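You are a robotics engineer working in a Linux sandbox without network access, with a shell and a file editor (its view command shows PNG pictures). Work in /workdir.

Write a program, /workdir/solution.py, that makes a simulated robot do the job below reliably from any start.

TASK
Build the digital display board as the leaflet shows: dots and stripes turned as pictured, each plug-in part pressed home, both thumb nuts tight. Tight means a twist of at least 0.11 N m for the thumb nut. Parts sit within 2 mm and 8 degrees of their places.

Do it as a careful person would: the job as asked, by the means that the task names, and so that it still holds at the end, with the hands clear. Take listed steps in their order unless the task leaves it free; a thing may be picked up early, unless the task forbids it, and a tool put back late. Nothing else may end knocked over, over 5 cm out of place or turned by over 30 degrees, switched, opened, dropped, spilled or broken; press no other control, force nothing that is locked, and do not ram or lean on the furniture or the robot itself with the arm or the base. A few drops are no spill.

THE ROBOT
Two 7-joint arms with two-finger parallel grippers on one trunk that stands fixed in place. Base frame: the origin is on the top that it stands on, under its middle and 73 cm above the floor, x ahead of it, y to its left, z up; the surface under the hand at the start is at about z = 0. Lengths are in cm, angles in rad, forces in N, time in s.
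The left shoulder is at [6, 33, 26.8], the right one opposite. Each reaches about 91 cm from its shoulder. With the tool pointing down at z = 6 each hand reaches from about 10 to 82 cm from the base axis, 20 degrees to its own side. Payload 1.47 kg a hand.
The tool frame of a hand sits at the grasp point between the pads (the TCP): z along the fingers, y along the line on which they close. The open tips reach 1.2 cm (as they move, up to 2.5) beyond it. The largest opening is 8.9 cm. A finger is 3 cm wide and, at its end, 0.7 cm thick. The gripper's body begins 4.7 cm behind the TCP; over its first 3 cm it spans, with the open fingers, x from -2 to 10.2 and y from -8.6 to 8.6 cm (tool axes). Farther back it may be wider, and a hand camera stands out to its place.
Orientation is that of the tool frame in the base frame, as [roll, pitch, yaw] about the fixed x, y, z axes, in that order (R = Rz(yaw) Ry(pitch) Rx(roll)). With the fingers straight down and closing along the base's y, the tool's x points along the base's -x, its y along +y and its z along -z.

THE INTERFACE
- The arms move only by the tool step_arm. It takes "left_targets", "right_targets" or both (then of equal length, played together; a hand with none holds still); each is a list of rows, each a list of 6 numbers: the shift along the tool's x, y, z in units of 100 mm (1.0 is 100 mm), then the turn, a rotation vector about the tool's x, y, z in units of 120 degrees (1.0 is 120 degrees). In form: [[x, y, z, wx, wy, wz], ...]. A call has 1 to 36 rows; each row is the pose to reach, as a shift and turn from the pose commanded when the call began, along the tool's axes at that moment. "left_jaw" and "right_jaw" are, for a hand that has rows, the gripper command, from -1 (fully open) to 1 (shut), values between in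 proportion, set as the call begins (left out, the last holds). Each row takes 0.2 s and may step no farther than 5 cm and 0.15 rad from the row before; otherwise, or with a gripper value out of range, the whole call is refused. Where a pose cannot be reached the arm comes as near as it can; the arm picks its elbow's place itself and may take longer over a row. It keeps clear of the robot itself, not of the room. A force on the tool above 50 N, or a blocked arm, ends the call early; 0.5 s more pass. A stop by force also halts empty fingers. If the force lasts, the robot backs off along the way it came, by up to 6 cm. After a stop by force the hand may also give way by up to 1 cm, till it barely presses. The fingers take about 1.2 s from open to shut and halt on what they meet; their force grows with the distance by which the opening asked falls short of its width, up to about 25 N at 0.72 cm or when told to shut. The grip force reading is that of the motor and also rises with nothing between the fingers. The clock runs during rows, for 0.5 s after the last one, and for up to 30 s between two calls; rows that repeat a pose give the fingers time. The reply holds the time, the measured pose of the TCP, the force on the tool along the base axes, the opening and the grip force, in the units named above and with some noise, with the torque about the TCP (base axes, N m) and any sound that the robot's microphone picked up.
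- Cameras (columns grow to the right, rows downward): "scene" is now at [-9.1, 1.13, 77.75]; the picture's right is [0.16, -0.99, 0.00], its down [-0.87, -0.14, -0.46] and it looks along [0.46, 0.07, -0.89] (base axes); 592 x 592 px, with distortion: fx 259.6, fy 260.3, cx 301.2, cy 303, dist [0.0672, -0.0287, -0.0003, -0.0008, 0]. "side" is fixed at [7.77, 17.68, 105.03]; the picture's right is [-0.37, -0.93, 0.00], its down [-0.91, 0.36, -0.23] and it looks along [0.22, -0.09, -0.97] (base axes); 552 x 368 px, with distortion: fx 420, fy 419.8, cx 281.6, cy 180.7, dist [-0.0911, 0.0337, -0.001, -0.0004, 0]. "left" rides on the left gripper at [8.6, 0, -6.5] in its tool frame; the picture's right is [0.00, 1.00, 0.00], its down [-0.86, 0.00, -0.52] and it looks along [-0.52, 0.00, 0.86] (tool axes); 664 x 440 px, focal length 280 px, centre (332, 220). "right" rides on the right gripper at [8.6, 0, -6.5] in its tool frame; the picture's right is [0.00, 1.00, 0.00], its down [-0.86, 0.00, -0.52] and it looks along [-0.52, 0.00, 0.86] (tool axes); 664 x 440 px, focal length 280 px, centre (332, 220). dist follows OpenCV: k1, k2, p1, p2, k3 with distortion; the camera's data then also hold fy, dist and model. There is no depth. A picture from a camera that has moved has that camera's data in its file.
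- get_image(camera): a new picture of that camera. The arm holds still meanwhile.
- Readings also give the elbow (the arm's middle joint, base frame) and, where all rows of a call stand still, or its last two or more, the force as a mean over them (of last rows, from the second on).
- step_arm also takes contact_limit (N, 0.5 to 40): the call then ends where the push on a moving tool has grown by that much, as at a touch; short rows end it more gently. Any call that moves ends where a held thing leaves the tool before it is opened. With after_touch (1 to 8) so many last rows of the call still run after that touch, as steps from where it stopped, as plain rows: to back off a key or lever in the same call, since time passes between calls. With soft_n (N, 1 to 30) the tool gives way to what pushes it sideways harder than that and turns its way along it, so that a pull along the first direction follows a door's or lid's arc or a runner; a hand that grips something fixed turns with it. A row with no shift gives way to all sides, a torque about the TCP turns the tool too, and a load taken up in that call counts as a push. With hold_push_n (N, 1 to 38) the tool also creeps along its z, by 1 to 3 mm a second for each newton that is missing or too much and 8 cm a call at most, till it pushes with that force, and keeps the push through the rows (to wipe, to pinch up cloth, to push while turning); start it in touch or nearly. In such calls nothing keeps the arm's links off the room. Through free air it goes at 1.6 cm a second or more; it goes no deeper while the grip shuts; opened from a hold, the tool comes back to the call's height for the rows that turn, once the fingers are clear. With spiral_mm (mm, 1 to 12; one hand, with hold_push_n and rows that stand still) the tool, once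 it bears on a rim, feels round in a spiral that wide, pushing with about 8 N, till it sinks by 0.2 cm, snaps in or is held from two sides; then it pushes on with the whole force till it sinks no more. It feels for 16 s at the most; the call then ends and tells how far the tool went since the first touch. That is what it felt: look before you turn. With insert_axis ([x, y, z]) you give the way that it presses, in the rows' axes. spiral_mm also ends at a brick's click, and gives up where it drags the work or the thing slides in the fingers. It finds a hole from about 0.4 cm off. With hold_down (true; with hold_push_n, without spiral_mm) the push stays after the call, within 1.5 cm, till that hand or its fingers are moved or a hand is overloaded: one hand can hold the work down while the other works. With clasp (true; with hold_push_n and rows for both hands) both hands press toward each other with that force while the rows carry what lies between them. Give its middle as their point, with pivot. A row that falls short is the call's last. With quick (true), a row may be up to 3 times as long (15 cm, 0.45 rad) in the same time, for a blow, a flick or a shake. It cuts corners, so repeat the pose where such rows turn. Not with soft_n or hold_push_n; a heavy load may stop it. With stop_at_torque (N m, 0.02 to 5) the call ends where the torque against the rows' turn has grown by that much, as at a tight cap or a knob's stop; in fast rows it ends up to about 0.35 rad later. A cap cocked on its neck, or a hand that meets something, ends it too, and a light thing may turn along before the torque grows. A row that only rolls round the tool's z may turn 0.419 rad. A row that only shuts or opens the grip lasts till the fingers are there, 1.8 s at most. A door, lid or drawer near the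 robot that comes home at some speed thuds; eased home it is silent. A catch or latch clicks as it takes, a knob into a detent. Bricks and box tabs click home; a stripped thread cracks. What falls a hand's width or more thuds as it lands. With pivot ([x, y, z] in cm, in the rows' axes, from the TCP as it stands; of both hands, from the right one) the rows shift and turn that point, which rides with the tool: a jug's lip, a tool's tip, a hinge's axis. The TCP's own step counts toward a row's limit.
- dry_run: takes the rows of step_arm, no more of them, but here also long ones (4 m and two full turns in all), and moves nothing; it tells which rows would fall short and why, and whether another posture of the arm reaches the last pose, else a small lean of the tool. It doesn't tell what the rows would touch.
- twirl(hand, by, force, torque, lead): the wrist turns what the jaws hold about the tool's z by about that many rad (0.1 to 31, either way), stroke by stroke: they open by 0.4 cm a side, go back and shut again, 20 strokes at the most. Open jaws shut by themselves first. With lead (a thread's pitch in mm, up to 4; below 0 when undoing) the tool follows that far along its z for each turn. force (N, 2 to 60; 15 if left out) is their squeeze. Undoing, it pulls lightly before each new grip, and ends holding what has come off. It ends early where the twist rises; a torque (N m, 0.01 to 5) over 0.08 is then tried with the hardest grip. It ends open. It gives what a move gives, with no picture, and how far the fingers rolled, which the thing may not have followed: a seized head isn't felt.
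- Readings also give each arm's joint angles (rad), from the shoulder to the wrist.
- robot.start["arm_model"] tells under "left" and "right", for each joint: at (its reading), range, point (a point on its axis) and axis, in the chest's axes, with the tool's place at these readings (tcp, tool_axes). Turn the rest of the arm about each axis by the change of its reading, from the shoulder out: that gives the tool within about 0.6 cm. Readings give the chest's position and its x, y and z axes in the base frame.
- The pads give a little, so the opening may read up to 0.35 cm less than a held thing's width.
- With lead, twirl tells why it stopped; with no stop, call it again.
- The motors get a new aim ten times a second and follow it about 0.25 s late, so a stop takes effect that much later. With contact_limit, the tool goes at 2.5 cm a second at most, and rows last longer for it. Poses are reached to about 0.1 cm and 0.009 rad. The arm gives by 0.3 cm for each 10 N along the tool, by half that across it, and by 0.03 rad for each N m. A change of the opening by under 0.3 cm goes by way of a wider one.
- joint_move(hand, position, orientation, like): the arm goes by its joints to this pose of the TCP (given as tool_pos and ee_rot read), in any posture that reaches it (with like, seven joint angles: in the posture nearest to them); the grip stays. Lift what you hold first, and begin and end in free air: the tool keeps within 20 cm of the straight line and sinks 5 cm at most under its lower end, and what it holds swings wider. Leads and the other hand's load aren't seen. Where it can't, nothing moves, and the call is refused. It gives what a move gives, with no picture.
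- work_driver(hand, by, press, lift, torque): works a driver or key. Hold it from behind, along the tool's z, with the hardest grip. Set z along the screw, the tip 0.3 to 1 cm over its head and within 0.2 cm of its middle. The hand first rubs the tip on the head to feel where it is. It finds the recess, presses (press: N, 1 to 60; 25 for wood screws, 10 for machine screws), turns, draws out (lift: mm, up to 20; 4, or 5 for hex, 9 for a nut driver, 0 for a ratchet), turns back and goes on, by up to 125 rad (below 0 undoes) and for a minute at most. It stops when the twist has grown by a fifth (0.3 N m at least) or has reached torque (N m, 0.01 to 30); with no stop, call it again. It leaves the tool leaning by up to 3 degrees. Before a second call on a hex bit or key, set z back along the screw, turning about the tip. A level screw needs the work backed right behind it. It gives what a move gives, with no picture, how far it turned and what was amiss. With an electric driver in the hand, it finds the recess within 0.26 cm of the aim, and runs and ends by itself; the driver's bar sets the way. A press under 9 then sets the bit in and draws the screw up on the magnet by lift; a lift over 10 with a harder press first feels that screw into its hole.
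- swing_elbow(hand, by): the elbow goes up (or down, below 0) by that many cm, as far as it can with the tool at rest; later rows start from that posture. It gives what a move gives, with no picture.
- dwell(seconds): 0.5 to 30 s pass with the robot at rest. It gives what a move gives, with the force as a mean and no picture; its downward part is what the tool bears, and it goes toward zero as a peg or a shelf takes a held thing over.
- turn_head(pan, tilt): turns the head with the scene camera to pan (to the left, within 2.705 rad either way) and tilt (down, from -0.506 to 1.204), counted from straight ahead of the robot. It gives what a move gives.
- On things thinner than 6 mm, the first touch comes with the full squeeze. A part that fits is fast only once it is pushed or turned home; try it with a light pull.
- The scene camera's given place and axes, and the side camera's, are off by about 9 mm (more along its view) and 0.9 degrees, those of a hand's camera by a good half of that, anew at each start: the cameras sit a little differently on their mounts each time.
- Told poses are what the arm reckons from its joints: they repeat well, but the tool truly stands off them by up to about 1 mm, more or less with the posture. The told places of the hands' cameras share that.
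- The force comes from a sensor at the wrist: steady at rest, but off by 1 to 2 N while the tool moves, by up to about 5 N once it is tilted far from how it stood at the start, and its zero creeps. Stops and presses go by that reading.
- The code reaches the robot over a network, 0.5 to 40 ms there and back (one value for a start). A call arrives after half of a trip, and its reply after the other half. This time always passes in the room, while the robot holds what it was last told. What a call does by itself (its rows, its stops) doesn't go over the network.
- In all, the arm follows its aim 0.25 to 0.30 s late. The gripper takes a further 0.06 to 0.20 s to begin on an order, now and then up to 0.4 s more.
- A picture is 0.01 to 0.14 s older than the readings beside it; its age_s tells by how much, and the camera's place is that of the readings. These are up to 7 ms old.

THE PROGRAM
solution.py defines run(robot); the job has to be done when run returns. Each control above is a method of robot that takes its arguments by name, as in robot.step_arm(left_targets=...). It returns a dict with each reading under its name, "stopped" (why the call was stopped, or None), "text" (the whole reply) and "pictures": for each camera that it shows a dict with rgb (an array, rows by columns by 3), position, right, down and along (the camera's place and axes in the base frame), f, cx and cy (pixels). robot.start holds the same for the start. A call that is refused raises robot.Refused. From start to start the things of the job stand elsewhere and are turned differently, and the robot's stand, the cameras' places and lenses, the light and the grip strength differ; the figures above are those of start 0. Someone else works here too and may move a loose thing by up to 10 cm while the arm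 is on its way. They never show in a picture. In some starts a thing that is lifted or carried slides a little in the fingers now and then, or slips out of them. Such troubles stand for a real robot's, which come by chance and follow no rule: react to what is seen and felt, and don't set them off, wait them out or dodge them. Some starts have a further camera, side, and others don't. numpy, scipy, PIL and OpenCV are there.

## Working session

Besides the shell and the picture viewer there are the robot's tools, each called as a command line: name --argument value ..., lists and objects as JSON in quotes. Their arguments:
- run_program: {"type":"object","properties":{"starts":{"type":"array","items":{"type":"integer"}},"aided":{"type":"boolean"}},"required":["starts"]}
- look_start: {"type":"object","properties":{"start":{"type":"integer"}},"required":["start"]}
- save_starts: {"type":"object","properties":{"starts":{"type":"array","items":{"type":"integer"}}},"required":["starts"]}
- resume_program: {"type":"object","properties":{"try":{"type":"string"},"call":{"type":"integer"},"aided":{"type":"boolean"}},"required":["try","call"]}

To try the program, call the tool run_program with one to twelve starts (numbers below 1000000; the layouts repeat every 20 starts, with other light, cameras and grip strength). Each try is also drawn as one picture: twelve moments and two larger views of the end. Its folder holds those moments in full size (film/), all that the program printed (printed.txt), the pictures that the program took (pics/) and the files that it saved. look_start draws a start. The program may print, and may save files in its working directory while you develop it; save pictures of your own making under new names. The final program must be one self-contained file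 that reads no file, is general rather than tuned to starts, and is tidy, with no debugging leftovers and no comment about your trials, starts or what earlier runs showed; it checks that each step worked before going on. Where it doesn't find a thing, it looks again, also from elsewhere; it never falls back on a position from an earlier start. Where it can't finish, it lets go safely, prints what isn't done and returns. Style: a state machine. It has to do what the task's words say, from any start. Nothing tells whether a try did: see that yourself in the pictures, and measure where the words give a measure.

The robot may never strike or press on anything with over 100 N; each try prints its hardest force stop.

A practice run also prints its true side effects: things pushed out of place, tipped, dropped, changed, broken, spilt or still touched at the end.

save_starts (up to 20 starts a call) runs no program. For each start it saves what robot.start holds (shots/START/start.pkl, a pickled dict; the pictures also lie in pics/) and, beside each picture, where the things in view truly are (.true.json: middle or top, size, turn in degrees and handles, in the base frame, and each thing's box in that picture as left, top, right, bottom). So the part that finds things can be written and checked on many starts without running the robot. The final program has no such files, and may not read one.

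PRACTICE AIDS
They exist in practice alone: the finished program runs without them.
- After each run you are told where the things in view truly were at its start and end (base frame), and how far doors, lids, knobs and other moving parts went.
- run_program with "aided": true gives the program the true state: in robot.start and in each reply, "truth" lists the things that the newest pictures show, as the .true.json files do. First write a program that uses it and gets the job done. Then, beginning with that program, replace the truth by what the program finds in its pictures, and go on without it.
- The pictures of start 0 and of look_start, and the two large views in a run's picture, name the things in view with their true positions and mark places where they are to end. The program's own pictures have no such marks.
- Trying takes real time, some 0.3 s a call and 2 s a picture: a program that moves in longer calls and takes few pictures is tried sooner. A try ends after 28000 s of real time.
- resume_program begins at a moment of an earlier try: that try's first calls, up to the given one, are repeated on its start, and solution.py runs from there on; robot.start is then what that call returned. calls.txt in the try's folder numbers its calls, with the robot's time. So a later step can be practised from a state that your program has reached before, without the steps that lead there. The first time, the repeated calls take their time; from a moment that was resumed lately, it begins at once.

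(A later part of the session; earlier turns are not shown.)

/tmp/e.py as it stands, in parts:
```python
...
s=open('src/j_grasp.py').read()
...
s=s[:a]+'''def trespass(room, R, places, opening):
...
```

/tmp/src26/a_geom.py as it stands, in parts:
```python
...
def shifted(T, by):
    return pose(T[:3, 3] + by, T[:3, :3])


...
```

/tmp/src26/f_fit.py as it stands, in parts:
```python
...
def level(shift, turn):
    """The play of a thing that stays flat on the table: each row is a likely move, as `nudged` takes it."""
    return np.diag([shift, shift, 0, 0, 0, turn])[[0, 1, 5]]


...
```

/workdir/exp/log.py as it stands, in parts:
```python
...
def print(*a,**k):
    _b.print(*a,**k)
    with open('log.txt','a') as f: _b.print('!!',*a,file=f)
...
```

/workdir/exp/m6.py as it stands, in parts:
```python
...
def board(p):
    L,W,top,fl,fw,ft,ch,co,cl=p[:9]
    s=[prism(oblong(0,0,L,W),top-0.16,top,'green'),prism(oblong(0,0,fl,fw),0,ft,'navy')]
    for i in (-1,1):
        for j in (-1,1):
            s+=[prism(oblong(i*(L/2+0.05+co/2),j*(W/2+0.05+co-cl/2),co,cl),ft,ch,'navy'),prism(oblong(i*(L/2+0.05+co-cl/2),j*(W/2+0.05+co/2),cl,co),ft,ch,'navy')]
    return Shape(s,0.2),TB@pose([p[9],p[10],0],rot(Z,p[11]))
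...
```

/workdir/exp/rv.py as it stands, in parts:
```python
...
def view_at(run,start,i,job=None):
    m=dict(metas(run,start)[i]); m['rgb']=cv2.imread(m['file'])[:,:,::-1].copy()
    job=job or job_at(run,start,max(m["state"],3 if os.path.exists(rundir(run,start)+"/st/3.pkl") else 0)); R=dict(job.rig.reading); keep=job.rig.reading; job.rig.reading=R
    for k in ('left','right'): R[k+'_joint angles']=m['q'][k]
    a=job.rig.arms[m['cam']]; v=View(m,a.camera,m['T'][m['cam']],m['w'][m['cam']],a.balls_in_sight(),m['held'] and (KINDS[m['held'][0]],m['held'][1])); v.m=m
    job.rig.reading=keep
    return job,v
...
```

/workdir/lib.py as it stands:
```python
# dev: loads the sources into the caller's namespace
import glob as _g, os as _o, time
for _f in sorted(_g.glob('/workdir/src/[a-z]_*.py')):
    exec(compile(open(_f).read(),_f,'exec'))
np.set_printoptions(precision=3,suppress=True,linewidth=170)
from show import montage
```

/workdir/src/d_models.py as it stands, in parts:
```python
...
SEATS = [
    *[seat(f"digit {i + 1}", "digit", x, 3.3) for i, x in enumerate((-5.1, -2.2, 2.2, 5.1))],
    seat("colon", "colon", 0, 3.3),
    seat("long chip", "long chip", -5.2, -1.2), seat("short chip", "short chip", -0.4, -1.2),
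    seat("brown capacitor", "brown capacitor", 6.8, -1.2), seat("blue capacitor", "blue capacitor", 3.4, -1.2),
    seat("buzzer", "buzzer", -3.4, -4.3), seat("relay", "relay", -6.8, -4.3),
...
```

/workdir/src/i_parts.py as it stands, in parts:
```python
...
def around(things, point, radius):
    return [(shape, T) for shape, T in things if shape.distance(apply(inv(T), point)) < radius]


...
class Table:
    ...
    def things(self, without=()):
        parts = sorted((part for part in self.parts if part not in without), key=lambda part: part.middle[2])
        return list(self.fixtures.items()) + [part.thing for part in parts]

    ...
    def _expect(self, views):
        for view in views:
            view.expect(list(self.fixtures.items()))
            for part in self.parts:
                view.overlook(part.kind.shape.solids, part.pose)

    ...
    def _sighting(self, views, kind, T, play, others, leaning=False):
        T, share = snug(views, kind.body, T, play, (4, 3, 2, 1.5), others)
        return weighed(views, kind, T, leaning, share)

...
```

View /workdir/v/m.png

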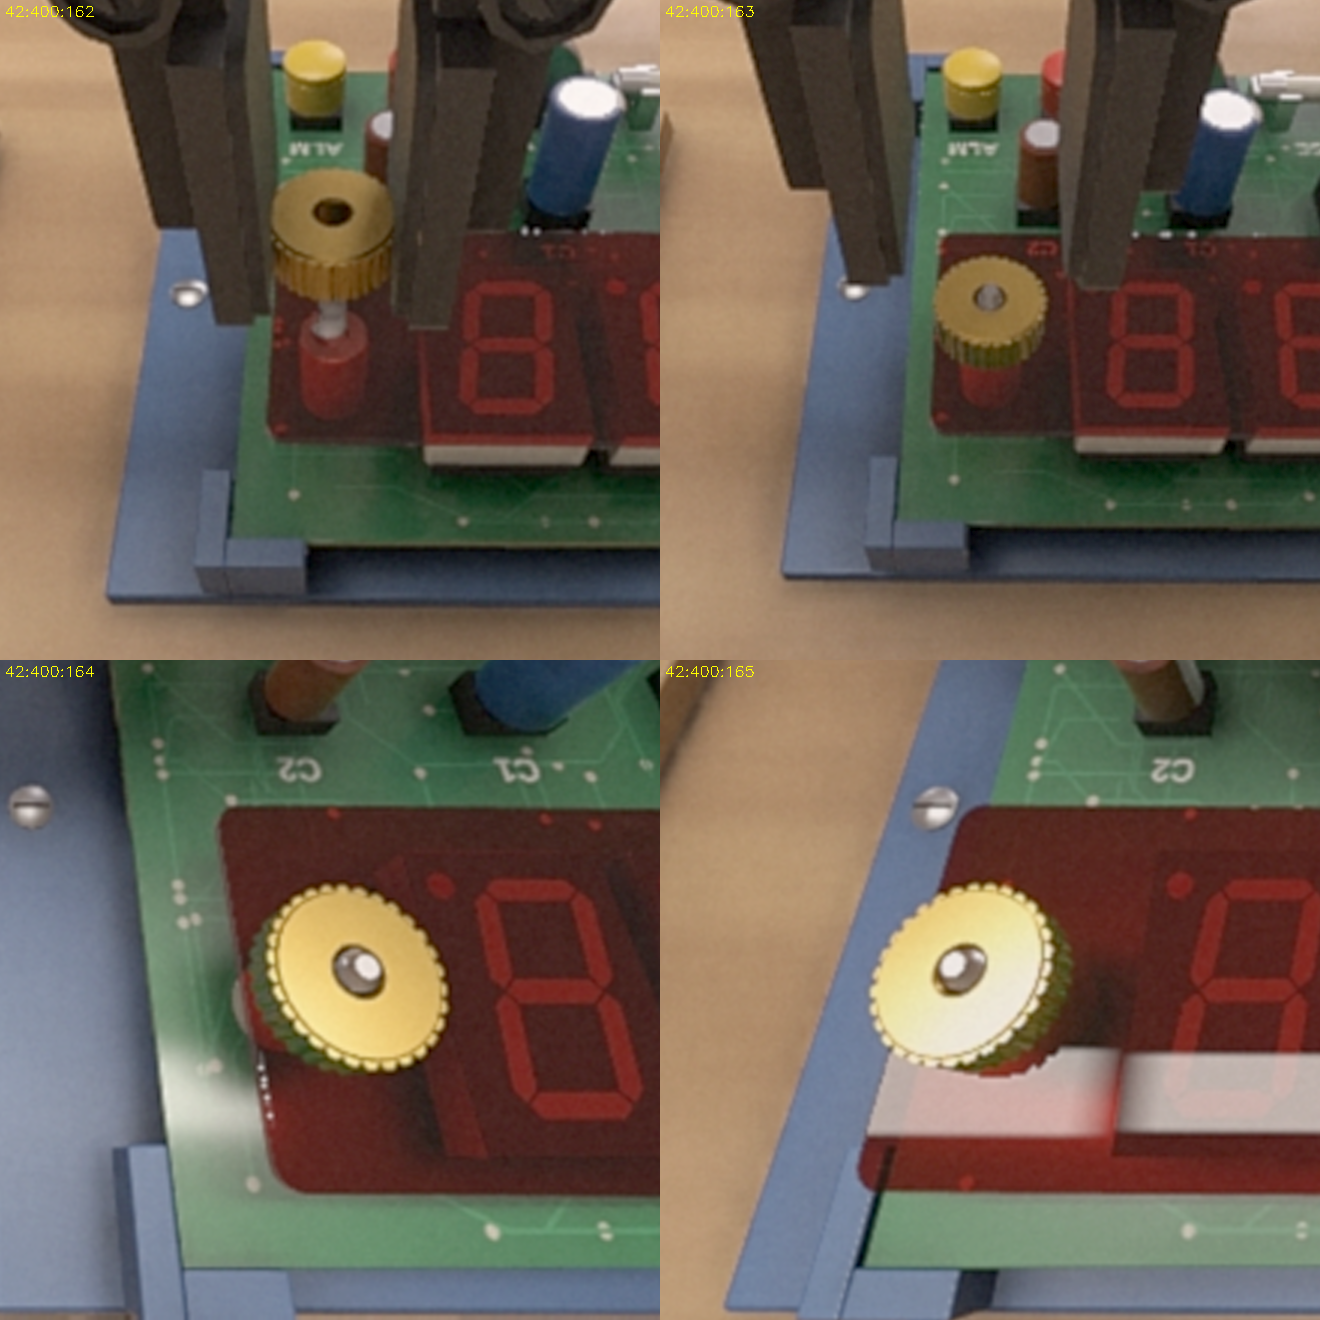

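```bash
cd /workdir && cat src/d_models.py
```

```text
# ----------------------------------------------------------------------------
# The kit, the fixtures and the hand
# ----------------------------------------------------------------------------

PIN = 0.55
PCB_TOP, SOCKET_TOP, TIGHT_NUT = 1.6, 2.2, 3.55
STUDS = {"left": -7.9, "right": 7.9}
FULL_OPENING = 8.89


@dataclass(eq=False)
class Kind:
    """A sort of part. Its frame stands at its foot; a round body has its axis along z."""

    name: str
    size: tuple
    solids: list
    pins: list = ()
    round: bool = False
    spins: int = 1
    flips: bool = False
    striped: bool = False
    dotted: bool = False  # its last solid is a dot that tells which way round it is

    def __post_init__(self):
        self.middle = np.array([0, 0, PIN * bool(self.pins) + self.size[2] / 2])
        self.half = np.array(self.size) / 2
        self.body = Shape(self.solids)
        self.shape = Shape(self.solids + list(self.pins))
        flips = [np.eye(3), rot(X, 180)][:1 + self.flips]
        self.same = [self.turned(rot(Z, 360 * i / self.spins) @ R) for i in range(self.spins) for R in flips]
        self.rests, self.firmness = self._rests()

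    def turned(self, R):
        return pose(self.middle) @ pose(R=R) @ pose(-self.middle)

    def _rests(self):
        """The poses in which the part lies on a level surface with its middle above the origin, and how firmly."""
        rests, firmness = [], []
        corners = self.shape.corners - self.middle
        for facet in ConvexHull(corners).equations:
            up, height = -facet[:3], -facet[3]
            R = Rotation.align_vectors([Z], [up])[0].as_matrix()
            feet = (corners[corners @ up < 0.02 - height] @ R[:2].T).astype(np.float32)
            margin = cv2.pointPolygonTest(cv2.convexHull(feet), (0, 0), True)
            if self.round and abs(up[2]) < 0.05:
                up, R, margin = Y, rot(X, 90), 0.3 * self.size[2]
            known = any(up @ (rest @ T)[2, :3] > 0.99 for rest in rests for T in self.same)
            if height < 2 and (margin > 0.145 * height or up[2] > 0.999) and not known:
                rests.append(pose(height * Z, R) @ pose(-self.middle))
                firmness.append(margin / height)
        return rests, firmness


def block(length, width, height, paint, top=None, x=0, y=0, z=0, **flags):
    return prism(oblong(x, y, length, width), z, z + height, paint, top, **flags)


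def disc(diameter, height, paint, top=None, bottom=None, x=0, y=0, z=0, n=24):
    return prism(circle(x, y, diameter / 2, n), z, z + height, paint, top, bottom)


def dot(x, y, diameter, z, paint):
    return mark(circle(x, y, diameter / 2, 12), z, paint)


def combs(length, apart):
    return [block(length, 0.08, PIN, "pins", y=y, thin=True) for y in (-apart / 2, apart / 2)]


def legs(span, count=2):
    return [block(0.1, 0.1, PIN, "wire", x=x) for x in np.linspace(-span / 2, span / 2, count)]


def digit():
    top = PIN + 0.85
    bars = [oblong(0.11 * y - 0.065, y, 1.0, 0.26) for y in (-1.19, 0, 1.19)]
    bars += [[(x + 0.11 * b + a, b) for a, b in oblong(0, y, 0.26, 0.95)] for x in (-0.63, 0.52) for y in (-0.6, 0.6)]
    marks = [mark(bar, top, "white") for bar in bars] + [dot(0.9, -1.24, 0.36, top, "red")]
    return Kind("digit", (2.5, 3.4, 0.85), [block(2.5, 3.4, 0.85, "grey", "face", z=PIN), *marks], combs(1.2, 2.54), dotted=True)


def colon():
    marks = [dot(0, y, 0.38, PIN + 0.85, "white") for y in (-0.6, 0.6)]
    return Kind("colon", (1.0, 3.4, 0.85), [block(1.0, 3.4, 0.85, "grey", "black", z=PIN), *marks], combs(0.45, 2.54), spins=2)


def chip(name, length, width, spot, text, rows):
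    marks = [mark(oblong(0.2, 0, text, 0.33), PIN + 0.45, "text"), dot(*spot, 0.3, PIN + 0.45, "white")]
    return Kind(name, (length, width, 0.45), [block(length, width, 0.45, "black", z=PIN), *marks], combs(length - 0.35, rows), dotted=True)


def capacitor(name, diameter, height, paint, apart):
    sleeve = ["stripe" if abs(i - 9) <= 1 else paint for i in range(20)]
    marks = [dot(0, 0, 0.8 * diameter, PIN + height, "lid"), mark(oblong(-0.45 * diameter, 0, 0.1 * diameter, 0.42 * diameter), PIN + height, "stripe")]
    return Kind(name, (diameter, diameter, height), [disc(diameter, height, sleeve, z=PIN, n=20), *marks], legs(apart), round=True, striped=True)


def ring(name, diameter, height, paint, top, hole, flips):
    mouth = dot(0, 0, hole, height, "hole")
    solids = [disc(diameter, height, paint, top, top), mouth, mouth.moved(pose(height * Z, rot(X, 180)))]
    return Kind(name, (diameter, diameter, height), solids, round=True, spins=24, flips=flips)


def cap(paint):
    solids = [disc(1.28, 0.92, paint), dot(0, 0, 0.45, 0, "hole").moved(pose(R=rot(X, 180)))]
    return Kind(f"{paint} cap", (1.28, 1.28, 0.92), solids, round=True, spins=24)


def pane():
    outline = [(i * x, j * y) for i, j in ((1, 1), (-1, 1), (-1, -1), (1, -1)) for x, y in ((8.8, 1.85), (8.55, 2.1))[::i * j]]
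    holes = [dot(x, 0, 0.48, 0.25, "hole") for x in (-7.9, 7.9)]
    return Kind("pane", (17.6, 4.2, 0.25), [prism(outline, 0, 0.25, "glass"), *holes], spins=2)


KINDS = {kind.name: kind for kind in [
    digit(), colon(), pane(), cap("red"), cap("yellow"),
    chip("long chip", 3.55, 1.5, (-1.37, -0.51), 1.5, 1.2),
    chip("short chip", 2.0, 1.0, (-0.58, -0.29), 1.0, 0.76),
    capacitor("blue capacitor", 1.3, 2.15, "blue", 0.5),
    capacitor("brown capacitor", 1.0, 1.55, "brown", 0.35),
    Kind("relay", (1.9, 1.5, 1.45), [block(1.9, 1.5, 1.45, "orange", z=PIN)], combs(1.25, 1.0), spins=2),
    Kind("buzzer", (1.6, 1.6, 0.95), [disc(1.6, 0.95, "black", z=PIN), dot(0, 0, 0.26, PIN + 0.95, "pit")], legs(0.7, 3),
         round=True, spins=2),
    Kind("fuse", (0.62, 0.62, 3.2), [disc(0.62, 0.6, "metal", n=12), disc(0.58, 2.0, "white", z=0.6, n=12),
                                     disc(0.62, 0.6, "metal", z=2.6, n=12)], round=True, spins=24, flips=True),
    Kind("cell", (2.0, 2.0, 0.32), [disc(2.0, 0.32, "metal", "mirror", "mirror")], round=True, spins=24, flips=True),
    ring("spacer", 1.1, 1.7, "nylon", "white", 0.5, flips=True),
    ring("nut", 1.8, 0.72, "knurl", "brass", 0.44, flips=False),  # its faces look alike, but only one takes the thread
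]}


@dataclass(eq=False)
class Seat:
    """Where a part belongs in the board's frame: x runs to the right and y to the back."""

    label: str
    kind: Kind
    place: np.ndarray
    entry: float = PIN  # how far above its place the part first meets the board
    push: float = 14.0  # the force that sends it home, N
    snaps: bool = True
    drop: float = 0.0  # how far above its place it may be let go


def lying(name, x, y, z, R):
    """The pose of a part on its side, from its middle."""
    return pose([x, y, z], R) @ pose(-KINDS[name].middle)


def seat(label, name, x, y, z=SOCKET_TOP - PIN, R=None, **how):
    return Seat(label, KINDS[name], pose([x, y, z]) if R is None else lying(name, x, y, z, R), **how)


SEATS = [
    *[seat(f"digit {i + 1}", "digit", x, 3.3) for i, x in enumerate((-5.1, -2.2, 2.2, 5.1))],
    seat("colon", "colon", 0, 3.3),
    seat("long chip", "long chip", -5.2, -1.2), seat("short chip", "short chip", -0.4, -1.2),
    seat("brown capacitor", "brown capacitor", 6.8, -1.2), seat("blue capacitor", "blue capacitor", 3.4, -1.2),
    seat("buzzer", "buzzer", -3.4, -4.3), seat("relay", "relay", -6.8, -4.3),
    seat("fuse", "fuse", 0.1, -4.3, 2.4, rot(Y, 90) @ rot(Z, 90), entry=0.5),
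    seat("cell", "cell", 3.5, -4.3, 2.6, rot(X, 90), entry=0.9, push=4, snaps=False, drop=0.5),
    *[seat(f"{paint} cap", f"{paint} cap", x, -4.3, 2.05, entry=0.45, push=17) for paint, x in (("red", 6.1), ("yellow", 8.3))],
    *[seat(f"{side} spacer", "spacer", x, 3.3, PCB_TOP, entry=2.95, push=4, snaps=False, drop=1.0) for side, x in STUDS.items()],
    seat("pane", "pane", 0, 3.3, 3.3, entry=1.25, push=4, snaps=False),
    *[seat(f"{side} nut", "nut", x, 3.3, 3.9, entry=0.65, push=4, snaps=False) for side, x in STUDS.items()],
]

# Where the rack keeps parts, in its own frame.
HOMES = {"pane": pose([0, 4.2, 2]), "fuse": lying("fuse", 0.45, -4.8, 2, rot(Y, 90) @ rot(Z, 90)), "cell": lying("cell", 5.4, -4.8, 2, rot(X, 90))}


def socket(x, y, length, width, slot, apart, foot=PCB_TOP, paint="black"):
    slots = [mark(oblong(x, y + dy, slot, 0.16), foot + 0.6, "pit") for dy in {-apart / 2, apart / 2}]
    return [block(length, width, 0.6, paint, x=x, y=y, z=foot), *slots]


def board_shape():
    solids = [block(23.35, 13.1, 0.5, "navy", y=0.15)]
    for i in (-1, 1):
        for j in (-1, 1):
            solids += [block(0.5, 1.7, 1.22, "navy", x=9.8 * i, y=0.15 + 5.7 * j, z=0.5),
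                       block(1.2, 0.5, 1.22, "navy", x=8.95 * i, y=0.15 + 6.3 * j, z=0.5)]
        solids += [dot(10.8 * i, 0.15, 0.8, 0.5, "metal"), disc(0.36, 2.95, "metal", x=7.9 * i, y=3.3, z=PCB_TOP, n=8),
                   block(0.5, 0.9, 0.9, "metal", x=0.1 + i, y=-4.3, z=PCB_TOP, thin=True),
                   block(0.1, 0.6, 1.0, "metal", x=0.1 + 1.73 * i, y=-4.3, z=PCB_TOP, thin=True),
                   block(1.2, 1.2, 0.43, "black", x=7.2 + 1.1 * i, y=-4.3, z=PCB_TOP),
                   disc(0.4, 0.47, "metal", x=7.2 + 1.1 * i, y=-4.3, z=2.03, n=8)]
    solids += [block(19, 12, 0.16, "green", y=0.15, z=PCB_TOP - 0.16), block(2.6, 0.9, 0.9, "black", x=3.5, y=-4.3, z=PCB_TOP)]
    for row in [(x, 3.3, 2.3, 3.2, 1.32, 2.54) for x in (-5.1, -2.2, 2.2, 5.1)] + [
            (0, 3.3, 1.0, 3.2, 0.56, 2.54), (-5.2, -1.2, 3.8, 1.8, 3.35, 1.2), (-0.4, -1.2, 2.2, 1.3, 1.75, 0.76),
            (3.4, -1.2, 1.3, 0.9, 0.65, 0), (6.8, -1.2, 1.1, 0.9, 0.49, 0), (-6.8, -4.3, 2.1, 1.7, 1.35, 1.0),
            (-3.4, -4.3, 1.5, 1.0, 0.9, 0)]:
        solids += socket(*row)
    return Shape(solids, 0.25)


def foam_shape():
    solids = [block(18, 13.6, 1.0, "pink")]
    for row in [(x, 4.0, 2.5, 3.4, 1.35, 2.54) for x in (-6.6, -2.2, 2.2, 6.6)] + [
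            (-7.0, -2.6, 1.2, 3.4, 0.6, 2.54), (-2.0, -0.4, 4.0, 2.0, 3.4, 1.2), (2.8, -0.4, 1.5, 1.1, 0.7, 0),
            (6.8, -0.4, 1.3, 1.1, 0.55, 0), (-2.0, -4.4, 2.4, 1.5, 1.8, 0.76), (2.8, -4.4, 2.3, 1.9, 1.4, 1.0),
            (6.8, -4.4, 1.7, 1.2, 0.95, 0)]:
        solids += socket(*row, foot=1.0, paint="pink")
    return Shape(solids, 0.3)


def rack_shape():
    solids = [block(19, 13.6, 1.0, "pine"), block(2.9, 1.1, 0.8, "pine", x=5.4, y=-4.8, z=1)]
    for i in (-1, 1):
        solids += [block(0.75, 3.2, 1.0, "pine", x=5.5 * i, y=4.2, z=1), block(0.35, 1.25, 0.9, "pine", x=0.45 + i, y=-4.8, z=1),
                   disc(0.3, 0.8, "pine", x=-5.4 + 1.8 * i, y=-0.6, z=1, n=6)]
    return Shape(solids, 0.3)


BOARD, FOAM, RACK = board_shape(), foam_shape(), rack_shape()
LEAFLET = Shape([prism([(0, 0), (22, 0), (22, 34), (20, 34)], -21, 21, "print").moved(pose(R=rot(X, 90)))], 0.5)
FULL_RACK = Shape(RACK.solids + [KINDS["pane"].solids[0].moved(HOMES["pane"])], 0.3)


# The camera mast and the columns of the arms.
POSTS = np.array([[0, 0, 0], [6, 33, 0], [6, -33, 0]])
STAND = Shape([disc(9.9, 5.5, "black", n=16), disc(7, 9, "black", n=12), block(20, 5.3, 2.6, "black", x=-2.7, z=8.1),
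               disc(4, 75, "black", n=8).moved(pose([-0.5, 0, 10], rot(Y, -9))),
               *[disc(width, height, "paper", x=x, y=y, n=16) for x, y, _ in POSTS[1:] for width, height in ((9.6, 20), (12.8, 1.2))]], 0.3)


def room_shape(board, leaflets):
    """What the arms keep clear of, from the board's place and the poses that the leaflet may have."""
    walls = [block(400, 100, 280, "paper", y=board[1] + 61.5 + 50, z=-80), block(100, 400, 280, "paper", x=board[0] + 39 + 50, z=-80)]
    columns = [disc(14.8, 15.5, "paper", x=x, y=y, z=4.5, n=16) for x, y, _ in POSTS[1:]]  # the robot keeps this far from itself
    return Shape(walls + columns + STAND.solids + [solid.moved(T) for T in leaflets for solid in LEAFLET.solids])


# Spheres round the hand in the tool frame (x, y, z, radius); the last HAND_TIPS are the fingers.
HAND_BALLS = np.array([[0, 0, -13, 5], [0, 2.5, -8.5, 4], [0, -2.5, -8.5, 4], [0, 6, -5, 2.6], [0, -6, -5, 2.6],
                       [8.9, 0, -6.8, 2.3], [6, 0, -10, 2.3], [0, 2.5, -2, 2.2], [0, -2.5, -2, 2.2], [0, 0, 0.8, 1.7]])
HAND_TIPS = 3


def fingertip(opening):
    """How far the fingers reach beyond the TCP."""
    return np.sqrt(5.5 ** 2 - (opening / 2 - 0.9) ** 2) - 3.03


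def finger_ends(opening, inset=(0, 0, 0)):
    """The outer corners of the fingertips in the tool frame, or points that much inside them."""
    return np.array([(i, j, 1) for i in (-1, 1) for j in (-1, 1)]) * (np.array([1.6, opening / 2 + 0.7, fingertip(opening)]) - inset)


def finger_solids(opening):
    """The plate, the rib and the links of both fingers, in the tool frame."""
    y, z = 0.51 * opening - 0.014, fingertip(opening)

    def rib(half, outline):
        return prism(outline, -half, half, "black").moved(pose(R=np.array([Y, Z, X]).T))

    plate = [(-1.6, z - 4.1), (-1.6, z - 0.23), (-1.37, z), (1.37, z), (1.6, z - 0.23), (1.6, z - 4.1)]
    finger = [prism(plate, -y - 0.62, -y, "black").moved(pose(R=rot(X, 90))),
              rib(0.8, oblong(y + 0.96, z - 2.4, 0.69, 2.48)),
              rib(2.3, [(y + 0.1, z - 4.4), (y + 0.7, z - 3.9), (y + 1.5, z - 4.2), (y + 1.6, z - 5.0), (2.7, -7.5), (0.3, -7.5)]),
              rib(1.1, [(y, z - 3.4), (y + 1.5, z - 3.4), (0.6 * y + 4.5, -5.5), (0.6 * y + 0.7, -5.5)])]
    return finger + [solid.moved(pose(R=rot(Z, 180))) for solid in finger]
```

```bash
cd /workdir && cat src/i_parts.py
```

```text
# ----------------------------------------------------------------------------
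# Finding the parts
# ----------------------------------------------------------------------------

SMALL_KINDS = [kind for kind in KINDS.values() if kind.name != "pane"]
PART_PAINTS = {PAINTS.index(paint) for kind in SMALL_KINDS for solid in kind.body.solids for paint in solid.paints}
PART_COSTS = COSTS[[look_of(paint, upward) for paint in PART_PAINTS for upward in (0, 1)]].min(0)
POSSIBLE, BELIEVABLE, SURE = 0.4, 0.7, 1.2


@dataclass(eq=False)
class Part:
    """A part as the pictures show it: `score` tells of its colours, `match` of those per pixel, `share` of its edges."""

    kind: Kind
    pose: np.ndarray
    leaning: bool = False
    score: float = 0.0
    match: float = 0.0
    share: float = 0.0
    inspected: bool = False

    middle = property(lambda self: apply(self.pose, self.kind.middle))
    thing = property(lambda self: (self.kind.shape, self.pose))
    belief = property(lambda self: self.match * self.share * (2 if self.kind.name == "cell" and self.share > 0.4 else 1))
    merit = property(lambda self: self.score * (0.5 + self.share) * (0.9 if self.leaning else 1.05 if self.pose[2, 2] > 0.99 else 1))

    def telling_sides(self):
        """For a part on its side, the headings of the faces that tell which way round it lies."""
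        if abs(self.pose[2, 2]) > 0.7 or self.kind.flips or (self.kind.spins > 1 and not self.kind.round):
            return []
        return [heading(self.pose[:3, 2]) + 180 * end for end in range(1 + self.kind.round)]

    def flip(self):
        self.pose = self.pose @ self.kind.turned(rot(X, 180))

    def overlaps(self, other):
        points = apply(inv(other.pose) @ self.pose, self.kind.body.skin(0.3)[0])
        return np.mean(other.kind.body.distance(points) < -0.05) > 0.1 or np.linalg.norm(self.middle - other.middle) < 0.4


def misfit(part, place):
    """How far a part's middle is from where it would be at a place, and by how many degrees it is turned from it."""
    kind = part.kind
    turn = min(np.linalg.norm(rotvec((inv(place @ T) @ part.pose)[:3, :3])) for T in kind.same)
    if kind.name == "buzzer" or kind.spins > 2:
        turn = min(turn, np.radians(min(angle_between((place @ T)[:3, 2], part.pose[:3, 2]) for T in kind.same)))
    return part.middle - apply(place, kind.middle), np.degrees(turn)


class Relief:
    """The height of the things on the table, on a fine grid."""

    STEP, UNIT, CORNER, SIZE = 0.1, 0.025, np.array([-8.0, -68.0]), np.array([800, 1300])

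    def __init__(self, things, under=None):
        self.heights = np.zeros(self.SIZE, np.uint8) if under is None else under.heights.copy()
        self.widened = {0: self.heights}
        for shape, T in things:
            for solid in shape.solids:
                if not solid.flat:
                    self._add(apply(T, solid.corners), solid.normals @ T[:3, :3].T, solid.offsets, T[:3, 3])

    def _add(self, corners, normals, offsets, origin):
        cells = (corners[:, :2] - self.CORNER) / self.STEP
        low, high = np.maximum(np.floor(cells.min(0)), 0).astype(int), np.minimum(np.ceil(cells.max(0)) + 1, self.SIZE).astype(int)
        if (high <= low).any():
            return
        mask = np.zeros(high - low, np.uint8)
        cv2.fillConvexPoly(mask, cv2.convexHull(np.round((cells - low)[:, ::-1] * 8).astype(np.int32)), 1, shift=3)
        places = (np.argwhere(mask) + low) * self.STEP + self.CORNER
        up = normals[:, 2] > 0.2
        tops = (((offsets + normals @ origin)[up] - places @ normals[up, :2].T) / normals[up, 2]).min(1)
        window = self.heights[low[0]:high[0], low[1]:high[1]]
        window[mask > 0] = np.maximum(window[mask > 0], np.round(np.minimum(tops, corners[:, 2].max()) / self.UNIT).clip(0, 255))

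    def cells(self, points):
        i, j = (np.clip((points[..., k] - self.CORNER[k]) / self.STEP + 0.5, 0, self.SIZE[k] - 1).astype(np.int32) for k in (0, 1))
        return i * np.int32(self.SIZE[1]) + j

    def over(self, cells, margin):
        """The greatest height within the margin round each cell; the least for a margin below 0."""
        n = round(margin / self.STEP)
        if n not in self.widened:
            brush = cv2.getStructuringElement(cv2.MORPH_ELLIPSE if abs(n) < 7 else cv2.MORPH_RECT, (2 * abs(n) + 1,) * 2)
            self.widened[n] = (cv2.dilate if n > 0 else cv2.erode)(self.heights, brush)
        return self.widened[n].ravel()[cells] * np.float32(self.UNIT)

    def at(self, points, margin=0.0):
        return self.over(self.cells(points), margin)

    def under_balls(self, centres, radii):
        """How far each of the spheres (... x k x 3) is above the things."""
        cells = self.cells(centres)
        return np.stack([centres[..., k, 2] - np.maximum(self.over(cells[..., k], np.ceil(1.2 * r) / 2) + r, self.over(cells[..., k], np.ceil(r)) + 0.7 * r)
                         for k, r in enumerate(radii)], -1)


def best_views(views, point, radius, count):
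    """The views that show the most of what lies round the point."""
    ring = point + np.c_[circle(0, 0, radius, 8), np.zeros(8)]
    worth = np.array([view.sees(ring).mean() ** 2 / np.sum((view.eye[:3, 3] - point) ** 2) for view in views])
    return [views[i] for i in np.argsort(-worth)[:count] if worth[i] >= 0.15 * worth.max()]


def around(things, point, radius):
    return [(shape, T) for shape, T in things if shape.distance(apply(inv(T), point)) < radius]


def lying_poses(kind, rest, point):
    """Poses of a part in one of its rests, round about a point of the surface that bears it."""
    upright = abs(rest[2, 2]) > 0.99
    turns = np.arange(0, 360 if not upright or kind.spins == 1 else 180, 20 if kind.body.radius < 1.6 else 15)
    steps = np.linspace(-0.5, 0.5, 3 if kind.body.radius < 1.3 else 5) * kind.body.radius
    if kind.round and upright:
        turns, steps = range(0, 360 // kind.spins, 90), np.linspace(-0.75, 0.75, 7)
    poses = np.repeat([pose(point, rot(Z, turn)) @ rest for turn in turns], len(steps) ** 2, 0)
    poses[:, :2, 3] += np.tile([(x, y) for x in steps for y in steps], (len(turns), 1))
    return poses


def lookalikes(kind, T, leaning):
    """The poses in which the part's body fills the same room as at T; unless it leans, only those that rest as T does."""
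    turns = range(0, 360 // kind.spins, 15 if kind.round else 180)
    spins = pose(), pose(R=rot(Z, 180))
    flips = [np.eye(3), rot(np.cross(T[2, :3], Z) + 1e-6 * X, 180) @ rot(Z, 180) if kind.round else rot(X, 180)][:2 - kind.flips]
    poses = np.array([T @ kind.turned(flip @ rot(Z, turn)) for turn in turns for flip in flips])
    if leaning:
        return poses
    rolls = kind.round and abs(T[2, 2]) < 0.1
    return poses[[rolls or any(other[2, :3] @ (T @ spin)[2, :3] > 0.98 for spin in spins) for other in poses]]


def play_of(kind, T, leaning, shift, turn):
    """How a part may move from T: a round one that lies on its side may also roll."""
    if leaning:
        return free(shift, turn)
    rolls = kind.round and kind.pins and abs(T[2, 2]) < 0.1
    return np.vstack([level(shift, turn), np.r_[0, 0, 0, turn * T[:3, 2]]])[:3 + bool(rolls)]


def dot_shows(views, kind, T):
    """How plainly a part's dot shows near where the pose T has it, from 0 to about 5."""
    views = [view for view in views if unit(view.eye[:3, 3] - T[:3, 3]) @ T[:3, 2] > 0.3]
    if not kind.dotted or not views:
        return 0.0
    body, spot = kind.solids[0], kind.solids[-1]
    points = spot.corners.mean(0) + 0.05 * np.stack(np.meshgrid(*[np.arange(-6, 7)] * 2, [0]), -1)[:, :, 0]
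    face, paint = (COSTS[look_of(PAINTS.index(solid.paints[-2]), 0.5)] for solid in (body, spot))
    colours = [view.colours.ravel()[view.offsets(view.project(apply(T, points)))] for view in views]
    gains = [(face[bins] - paint[bins]) * (kind.body.distance(points - 0.1 * Z) < 0) for bins in colours]
    return max(0.0, *[cv2.blur(gain, (4, 4)).max() for gain in gains])


def turned_round(views, kind, T):
    """Whether the views show the part's dot at the other end than the pose T has it."""
    return dot_shows(views, kind, T @ kind.turned(rot(Z, 180))) > dot_shows(views, kind, T) + 1


def hole_side(views, part):
    """Above 0 if a cap's hole shows at the end where its pose has it, below 0 if at the other."""
    core = np.vstack([circle(0, 0, radius, 12) for radius in (0.05, 0.11, 0.17)])
    total = 0.0
    for view in views:
        facing = unit(view.eye[:3, 3] - part.middle) @ part.pose[:3, 2]
        shade, end = np.log(view.smooth[..., 0].ravel() + 15.0), part.kind.size[2] * (facing > 0)
        inner, rim = (shade[view.offsets(view.project(apply(part.pose, np.c_[points, np.full(len(points), end)])))] for points in (core, circle(0, 0, 0.42, 12)))
        total -= facing ** 3 * np.clip(np.median(rim) - np.quantile(inner, 0.2) - 0.3, -0.3, 0.3)
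    return total


def weighed(views, kind, T, leaning, share):
    (score,), (area,) = likeness(views, kind.shape, T, min(0.07 * max(1, kind.body.radius / 3), 0.2), shaded=True)
    return Part(kind, T, leaning, score, score / (area + 1), share)


def fitted(views, kind, T, leaning, others):
    """The part that fits the pictures best near the pose T, either resting as in T or leaning on something."""
    play = play_of(kind, T, leaning, 0.2, 0.25 / max(kind.body.radius, 2))
    step = 0.2 * max(1, kind.body.radius / 4)
    T = climb(lambda poses: likeness(views, kind.body, poses, step)[0], T, apply(T, kind.middle), play, 7 if leaning else 4, 64 if leaning else 40)
    T = snug(views, kind.body, T, play / 2, (3, 2.5), others)[0]
    poses = lookalikes(kind, T, leaning)
    parts = []
    for T in poses[np.argsort(-likeness(views, kind.shape, poses, step / 2.5, shaded=True)[0])[:1 if kind.round else 2]]:
        T, share = snug(views, kind.body, T, play_of(kind, T, leaning, 0.1, 0.1), (2, 1.5), others)
        parts.append(weighed(views, kind, T, leaning, share))
    return max(parts, key=lambda part: part.merit * (1 + 0.1 * dot_shows(views, kind, part.pose)))


def tumbled(views, part):
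    """The best of many poses that are turned any way round about a part's middle."""
    moves = np.c_[RANDOM.normal(0, 0.15, (900, 3)), Rotation.random(900, RANDOM).as_rotvec()]
    poses = nudged(part.pose, part.middle, moves)
    return poses[likeness(views, part.kind.body, poses, 0.25)[0].argmax()]


def recognise(views, kinds, point, relief, others):
    """The parts that may explain the pictures round a point."""
    floors = {round(float(relief.at(point, margin)), 1) for margin in (-0.8, 0, 0.8)}
    starts = []
    for kind in kinds:
        for rest in kind.rests:
            for floor in floors:
                poses = lying_poses(kind, rest, np.r_[point[:2], floor])
                scores = likeness(views[:3], kind.body, poses, 0.3 if kind.body.radius < 1.5 else 0.42)[0]
                starts.append((scores.max(), kind, poses[scores.argmax()]))
    starts = sorted(starts, key=lambda start: -start[0])[:5]
    starts = [(kind, T) for score, kind, T in starts if score > 0.6 * starts[0][0]]
    parts = [fitted(views, kind, T, False, others) for kind, T in starts]
    best = max(parts, key=lambda part: part.merit, default=None)
    if best and (around(others, best.middle, best.kind.body.radius + 0.7) or best.share < 0.55 < best.belief):
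        parts += [fitted(views, kind, T, True, others) for kind, T in starts[:2]]
        best = max(parts, key=lambda part: part.merit)
        if 0.25 < best.belief < 1.5:
            parts.append(fitted(views, best.kind, tumbled(views, best), True, others))
    return parts


def plan_round(centre, length, width):
    return centre * [1, 1, 0] + np.stack(np.meshgrid(np.arange(-length, length, 0.25), np.arange(-width, width, 0.25), [0.0], indexing="ij"), -1)[:, :, 0]


class Table:
    """What is known of the things on the table."""

    def __init__(self, board):
        self.fixtures = {BOARD: board}
        self.loose, self.seated = [], {}
        self.blanks = []  # where a closer look found nothing

    board = property(lambda self: self.fixtures[BOARD])
    parts = property(lambda self: self.loose + [Part(seat.kind, self.board @ place) for seat, place in self.seated.items()])

    def things(self, without=()):
        parts = sorted((part for part in self.parts if part not in without), key=lambda part: part.middle[2])
        return list(self.fixtures.items()) + [part.thing for part in parts]

    def relief(self, without=()):
        return Relief([thing for thing in self.things(without) if thing[0] is not LEAFLET])

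    def find_fixtures(self, views):
        for shape, model, headings in ((LEAFLET, LEAFLET, range(-40, 41, 4)), (FOAM, FOAM, range(0, 360, 5)), (RACK, FULL_RACK, range(0, 360, 5))):
            self.fixtures.pop(shape, None)
            for view in views:
                view.expect(self.things())
            T, share = seek(views, model, headings)
            if share > 0.25:
                self.fixtures[shape] = T
        self.fixtures = dict(sorted(self.fixtures.items(), key=lambda item: item[0] is not LEAFLET))

    def adjust_fixture(self, shape, views):
        """Fit a fixture to new pictures, since each arm and posture has its own small error."""
        T = self.fixtures[shape]
        others = [part.thing for part in self.parts if shape.distance(apply(inv(T), part.middle)) < 2]
        T, share = snug(views, shape, lined_up(views, shape, T, 0.45, others), level(0.08, 0.005), (2, 1.5), others)
        if share > 0.3:
            self.fixtures[shape] = T
        return share

    def follow_fixture(self, shape, views):
        """Find a fixture that has been moved."""
        T = self.fixtures.pop(shape)
        for view in views:
            view.expect(list(self.fixtures.items()))
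        found, share = seek(views, shape)
        self.fixtures[shape] = found if share > 0.4 else T
        note("follow", share)
        return share > 0.4

    def map(self, views):
        """Find all the things anew."""
        self.loose = []
        if self.adjust_fixture(BOARD, best_views(views, self.board[:3, 3], 6, 4)) < 0.3:
            self.follow_fixture(BOARD, views)
        self.find_fixtures(views)
        self.find_missing(views, plan_round(self.board[:3, 3], 30, 48))

    def find_missing(self, views, places):
        self.find_at_home(views)
        self.find_parts(views, places)
        if self.missing():
            self.find_parts(views, places, keen=True)

    def doubtful(self):
        """The parts not yet seen from close by that may be taken for what they are not."""
        def spare(kind):
            return self.count(kind) > sum(seat.kind is kind for seat in SEATS)

        return sorted((part for part in self.loose if not part.inspected and (part.belief < SURE or spare(part.kind))), key=lambda part: part.belief)

    def unseated(self):
        """The small kinds of which parts may still lie about."""
        return [kind for kind in SMALL_KINDS if any(seat.kind is kind and seat not in self.seated for seat in SEATS)]

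    def count(self, kind):
        return sum(part.kind is kind and part.belief > SURE for part in self.loose) + sum(seat.kind is kind for seat in self.seated)

    def missing(self):
        return [kind for kind in SMALL_KINDS if self.count(kind) < sum(seat.kind is kind for seat in SEATS)]

    def _admit(self, part, keen=False):
        """Take a part into the map. If such a part is missing a fair likeness will do, and with `keen` a poor one."""
        if part.kind in self.missing() or part.kind not in SMALL_KINDS:
            credible = part.belief > BELIEVABLE or (keen and (part.belief > POSSIBLE or (part.share > 0.5 and part.match > 0.25)))
        else:
            rivals = [other.belief for other in self.loose if other.kind is part.kind]
            credible = part.belief > SURE and (keen or part.belief > min([2 * SURE] + rivals))
        if not credible or any(part.overlaps(other) for other in self.parts):
            return False
        self.loose.append(part)
        return True

    def _likeliest(self, parts, upward=Z):
        """The best of the parts that may explain the same pixels. A nut is taken to have its top toward `upward`."""
        missing = self.missing()
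        best = max(parts, key=lambda part: part.merit * (1 if part.kind in missing else 0.65))
        if best.kind.name == "nut" and best.pose[:3, 2] @ upward < 0:
            best.flip()
        return best

    def _expect(self, views):
        for view in views:
            view.expect(list(self.fixtures.items()))
            for part in self.parts:
                view.overlook(part.kind.shape.solids, part.pose)

    def find_at_home(self, views):
        """Look for parts where the rack keeps them."""
        for name, home in HOMES.items():
            kind = KINDS[name]
            if RACK in self.fixtures and not self.count(kind):
                T, rack, leaning = self.fixtures[RACK] @ home, [(RACK, self.fixtures[RACK])], name != "pane"
                near = best_views(views, T[:3, 3], kind.body.radius / 2, 4)
                self._expect(near)
                found = fitted(near, kind, T, leaning, rack), self._sighting(near, kind, T, level(0.15, 0.03), rack, leaning)
                self._admit(self._likeliest(found), keen=leaning)

    def find_parts(self, views, places, keen=False):
        """Add the parts that the views show at the places (n x m x 3), wherever the known things leave pixels unexplained."""
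        self._expect(views)
        ground = Relief([thing for thing in self.fixtures.items() if thing[0] is not LEAFLET])
        points = places + (ground.at(places)[..., None] + 0.65) * Z
        lookups = []
        for view in views:
            at = view.offsets(view.project(points))
            weight = ~view.blocked.ravel()[at] * (20 / np.linalg.norm(points - view.eye[:3, 3], axis=2)) ** 4
            lookups.append((view, at, weight.astype(np.float32)))
        untried = (STAND.distance(points) > 0.6) & (points[..., 0] > 1)
        seen = sum(weight for *_, weight in lookups) + 0.1
        for _ in range(4 + places.size // 4000):
            odd = sum(weight * np.clip(view.ground.ravel()[at] - PART_COSTS[view.bins.ravel()[at]], -2, 4) for view, at, weight in lookups)
            odd = cv2.GaussianBlur(odd / seen, (0, 0), 1.3) * untried
            if odd.max() < (0.5 if keen else 1.2):
                break
            point = points.reshape(-1, 3)[odd.argmax()]
            untried &= np.linalg.norm(points - point, axis=2) > 0.8
            kinds = [kind for kind in self.unseated() if kind in self.missing() or not (keen or kind.name == "cell")]
            found = recognise(best_views(views, point, 1.0, 4), kinds, point, ground, around(self.things(), point, 4))
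            part = found and self._likeliest(found)
            if part and (part.belief > SURE or all(np.linalg.norm(part.middle - blank) > 1.2 for blank in self.blanks)) and self._admit(part, keen):
                for view in views:
                    view.overlook(part.kind.shape.solids, part.pose)

    def review(self, views, part, afresh=False):
        """Fit a known part to new pictures; `afresh` also weighs its other rests. Gives None and forgets it if it's gone."""
        self.loose.remove(part)
        self._expect(views)
        others = around(self.things(), part.middle, 2 + part.kind.body.radius)
        found = [fitted(views, part.kind, part.pose, part.leaning, others)]
        if part.kind in SMALL_KINDS and (afresh or found[0].belief < SURE):
            ground = Relief([thing for thing in self.fixtures.items() if thing[0] is not LEAFLET])
            found += recognise(views, [part.kind] if found[0].belief > 1.5 else self.unseated(), part.middle, ground, others)
            if self._likeliest(found).belief < SURE:
                found += recognise(views, self.missing(), part.middle, ground, others)
        best = self._likeliest(found, part.pose[:3, 2] if part.kind.name == "nut" else Z)
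        best.inspected = afresh
        if best.kind.name.endswith(" cap") and hole_side(views, best) < 0:
            best.flip()
        if best.kind.name == "buzzer" and min(best.pose[2, 2], part.pose[2, 2]) > 0.97:  # its pins are hidden
            best.pose = best.pose @ pose(R=rot(Z, heading(part.pose[:3, 0]) - heading(best.pose[:3, 0])))
        note("review", part.kind.name, "->", best.kind.name, best.middle.round(2), f"up {best.pose[2, 2]:.2f} yaw {heading(best.pose[:3, 0]):.0f} m {best.match:.1f} s {best.share:.2f} l {best.leaning:d}",
             "moved", (best.middle - part.middle).round(2))
        if self._admit(best, keen=True):
            return best
        self.blanks += [part.middle] * afresh
        return None

    def _sighting(self, views, kind, T, play, others, leaning=False):
        T, share = snug(views, kind.body, T, play, (4, 3, 2, 1.5), others)
        return weighed(views, kind, T, leaning, share)

    def track(self, part, T, view, earlier):
        """Where a part is that was last seen at T, from a new view and earlier ones; None if it has moved."""
        self.loose.remove(part)
        self._expect([view])
        others = around(self.things(), part.middle, 2 + part.kind.body.radius)
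        self.loose.append(part)
        seen = self._sighting([view], part.kind, T, level(0.12, 0.02), others)
        note("track", (seen.pose - T)[:3, 3].round(2), f"m {seen.match:.1f} s {seen.share:.2f}")
        if seen.match < 0.3 or seen.share < 0.3 or turned_round([view], part.kind, seen.pose):
            return None
        if earlier:
            return snug([view, *earlier], part.kind.body, seen.pose, np.vstack([level(0.05, 0.02), 0.03 * np.eye(6)[2]]), (2, 1.5), others)[0]
        return seen.pose

    def stripe(self, views, kind, T):
        """The capacitor that stands at about the pose T, turned as the views of its stripe show it."""
        self._expect(views)
        others, play = around(self.things(), T[:3, 3], 3), np.diag([0.06, 0.06, 0.02, 0.015, 0.015, 0.1])
        return max((self._sighting(views, kind, T @ pose(R=rot(Z, turn)), play, others) for turn in [*range(-36, 37, 9), 180]), key=lambda part: part.score)

    def shows(self, views, kind, T):
        """Whether the views show a part of that kind at the pose T."""
        self._expect(views)
        seen = self._sighting(views, kind, T, level(0.06, 0.02), around(self.things(), T[:3, 3], 2 + kind.body.radius))
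        note("shows", (seen.pose - T)[:3, 3].round(2), f"m {seen.match:.1f} s {seen.share:.2f}")
        return seen.match > -0.3 and seen.share > 0.45 and np.linalg.norm((seen.pose - T)[:3, 3]) < 0.18
```

```bash
cd /workdir && cat exp/rv.py && cat > /tmp/t.py <<'E'
import sys; sys.path.insert(0,'exp')
from rv import *
import rv
job,v=view_at(42,400,164)
vs=[view_at(42,400,i)[1] for i in (164,165)]
seat=[s for s in SEATS if s.label=='right nut'][0]
t=job.table
for dz in (0.1,0,-0.1,-0.2,-0.3,-0.35,-0.45):
    T=shifted(t.board@seat.place,dz*Z)
    t._expect(vs)
    seen=t._sighting(vs,seat.kind,T,level(0.06,0.02),around(t.things(),T[:3,3],3))
    print(dz,(seen.pose-T)[:3,3].round(2),round(seen.match,2),round(seen.share,2))
E
./py /tmp/t.py; grep -n "nut" runs/042_start400/log.txt | grep -E "PICK|!!|review" | cut -c1-170 | head -40
```

```text
"""dev: rebuild views and job state of a logged run"""
from data import *
exec(open('/workdir/exp/log.py').read().split('RESUME=None')[0].split('_look=Arm.look')[0].replace('def print(','def _p(').replace('def note(','def _n('))
def note(*a): print('  .',*a)
class FakeRobot:
    Refused=type('Refused',(Exception,),{})
    def __init__(s,st): s.start=st
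def job_at(run,start,k):
    d=rundir(run,start); st=pickle.load(open(d+'/start.pkl','rb')); job=Job(FakeRobot(st))
    state,data=_restore(job,f'{d}/st/{k}.pkl'); job.rig.reading=dict(job.rig.reading,**data['reading']); job.update_room(); return job
_M={}
def metas(run,start):
    if (run,start) not in _M:
        d=rundir(run,start); meta=pickle.load(open(d+'/meta.pkl','rb'))
        files=[f for f in sorted(glob.glob(d+'/pics/*.png'),key=lambda f:int(os.path.basename(f).split('_')[0])) if not os.path.basename(f).startswith('000')]
        for m,f in zip(meta,files[len(files)-len(meta):]): m['file']=f
        _M[run,start]=meta
    return _M[run,start]
def view_at(run,start,i,job=None):
    m=dict(metas(run,start)[i]); m['rgb']=cv2.imread(m['file'])[:,:,::-1].copy()
    job=job or job_at(run,start,max(m["state"],3 if os.path.exists(rundir(run,start)+"/st/3.pkl") else 0)); R=dict(job.rig.reading); keep=job.rig.reading; job.rig.reading=R
    for k in ('left','right'): R[k+'_joint angles']=m['q'][k]
    a=job.rig.arms[m['cam']]; v=View(m,a.camera,m['T'][m['cam']],m['w'][m['cam']],a.balls_in_sight(),m['held'] and (KINDS[m['held'][0]],m['held'][1])); v.m=m
    job.rig.reading=keep
    return job,v
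import lib; lib.note=note
def _leans(T): R=T[:3,:3]; return f'{heading(R[:,0]):.0f}/{np.degrees(np.arctan2(R[2,0],-R[2,2])):.0f}/{np.degrees(np.arcsin(R[2,1])):.0f}'
leans=_leans
0.1 [0.05 0.03 0.  ] -0.33 0.28
0 [0.03 0.06 0.  ] -0.04 0.34
-0.1 [0.01 0.04 0.  ] 0.07 0.3
-0.2 [0.08 0.06 0.  ] 0.15 0.5
-0.3 [ 0.07 -0.01  0.  ] 0.17 0.56
-0.35 [ 0.08 -0.02  0.  ] 0.16 0.55
-0.45 [ 0.02 -0.02  0.  ] 0.13 0.57
933:  . review nut -> nut [22.81  4.73  0.36] up 1.00 yaw 2 m 3.6 s 0.70 l 0 moved [ 0.02 -0.    0.  ]
935:[159] call 682 PICK left nut left cost 1.9 w 1.8 gap 0.45 92/0/0 > -0/0/0 seats=True at [22.8  4.7  0. ]
975:  . review nut -> nut [ 18.83 -11.13   0.36] up 1.00 yaw -1 m 2.8 s 0.79 l 0 moved [0.01 0.01 0.  ]
977:[168] call 710 PICK right nut left cost 1.9 w 1.8 gap 0.45 89/0/0 > 0/0/0 seats=True at [ 18.8 -11.1   0. ]
990:!! right nut: the part slipped out of the fingers
1009:  . review nut -> nut [ 21.18 -10.37   0.36] up 1.00 yaw 2 m 3.2 s 0.71 l 0 moved [-0.02  0.01 -0.  ]
1011:[177] call 732 PICK right nut left cost 1.9 w 1.8 gap 0.45 92/0/0 > 0/0/0 seats=True at [ 21.2 -10.4   0. ]
1023:!! right nut: the part slipped out of the fingers
1049:  . review nut -> nut [16.26 -9.95  0.36] up 1.00 yaw 21 m 2.7 s 0.72 l 0 moved [0.06 0.04 0.  ]
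1051:[186] call 760 PICK right nut left cost 1.9 w 1.8 gap 0.45 171/0/0 > 0/0/0 seats=True at [ 16.3 -10.    0. ]
1080:!! right nut: there is no room to press the part
1092:!! right nut: no nut is in sight
1130:!! right nut: no nut is in sight
1166:!! right nut: no nut is in sight
1207:!! right nut: no nut is in sight
1245:!! right nut: no nut is in sight
1249:!! Not done: right nut
```

```bash
cd /workdir; grep -l "spins without" runs/*/log.txt
```

```text
(no output)
```

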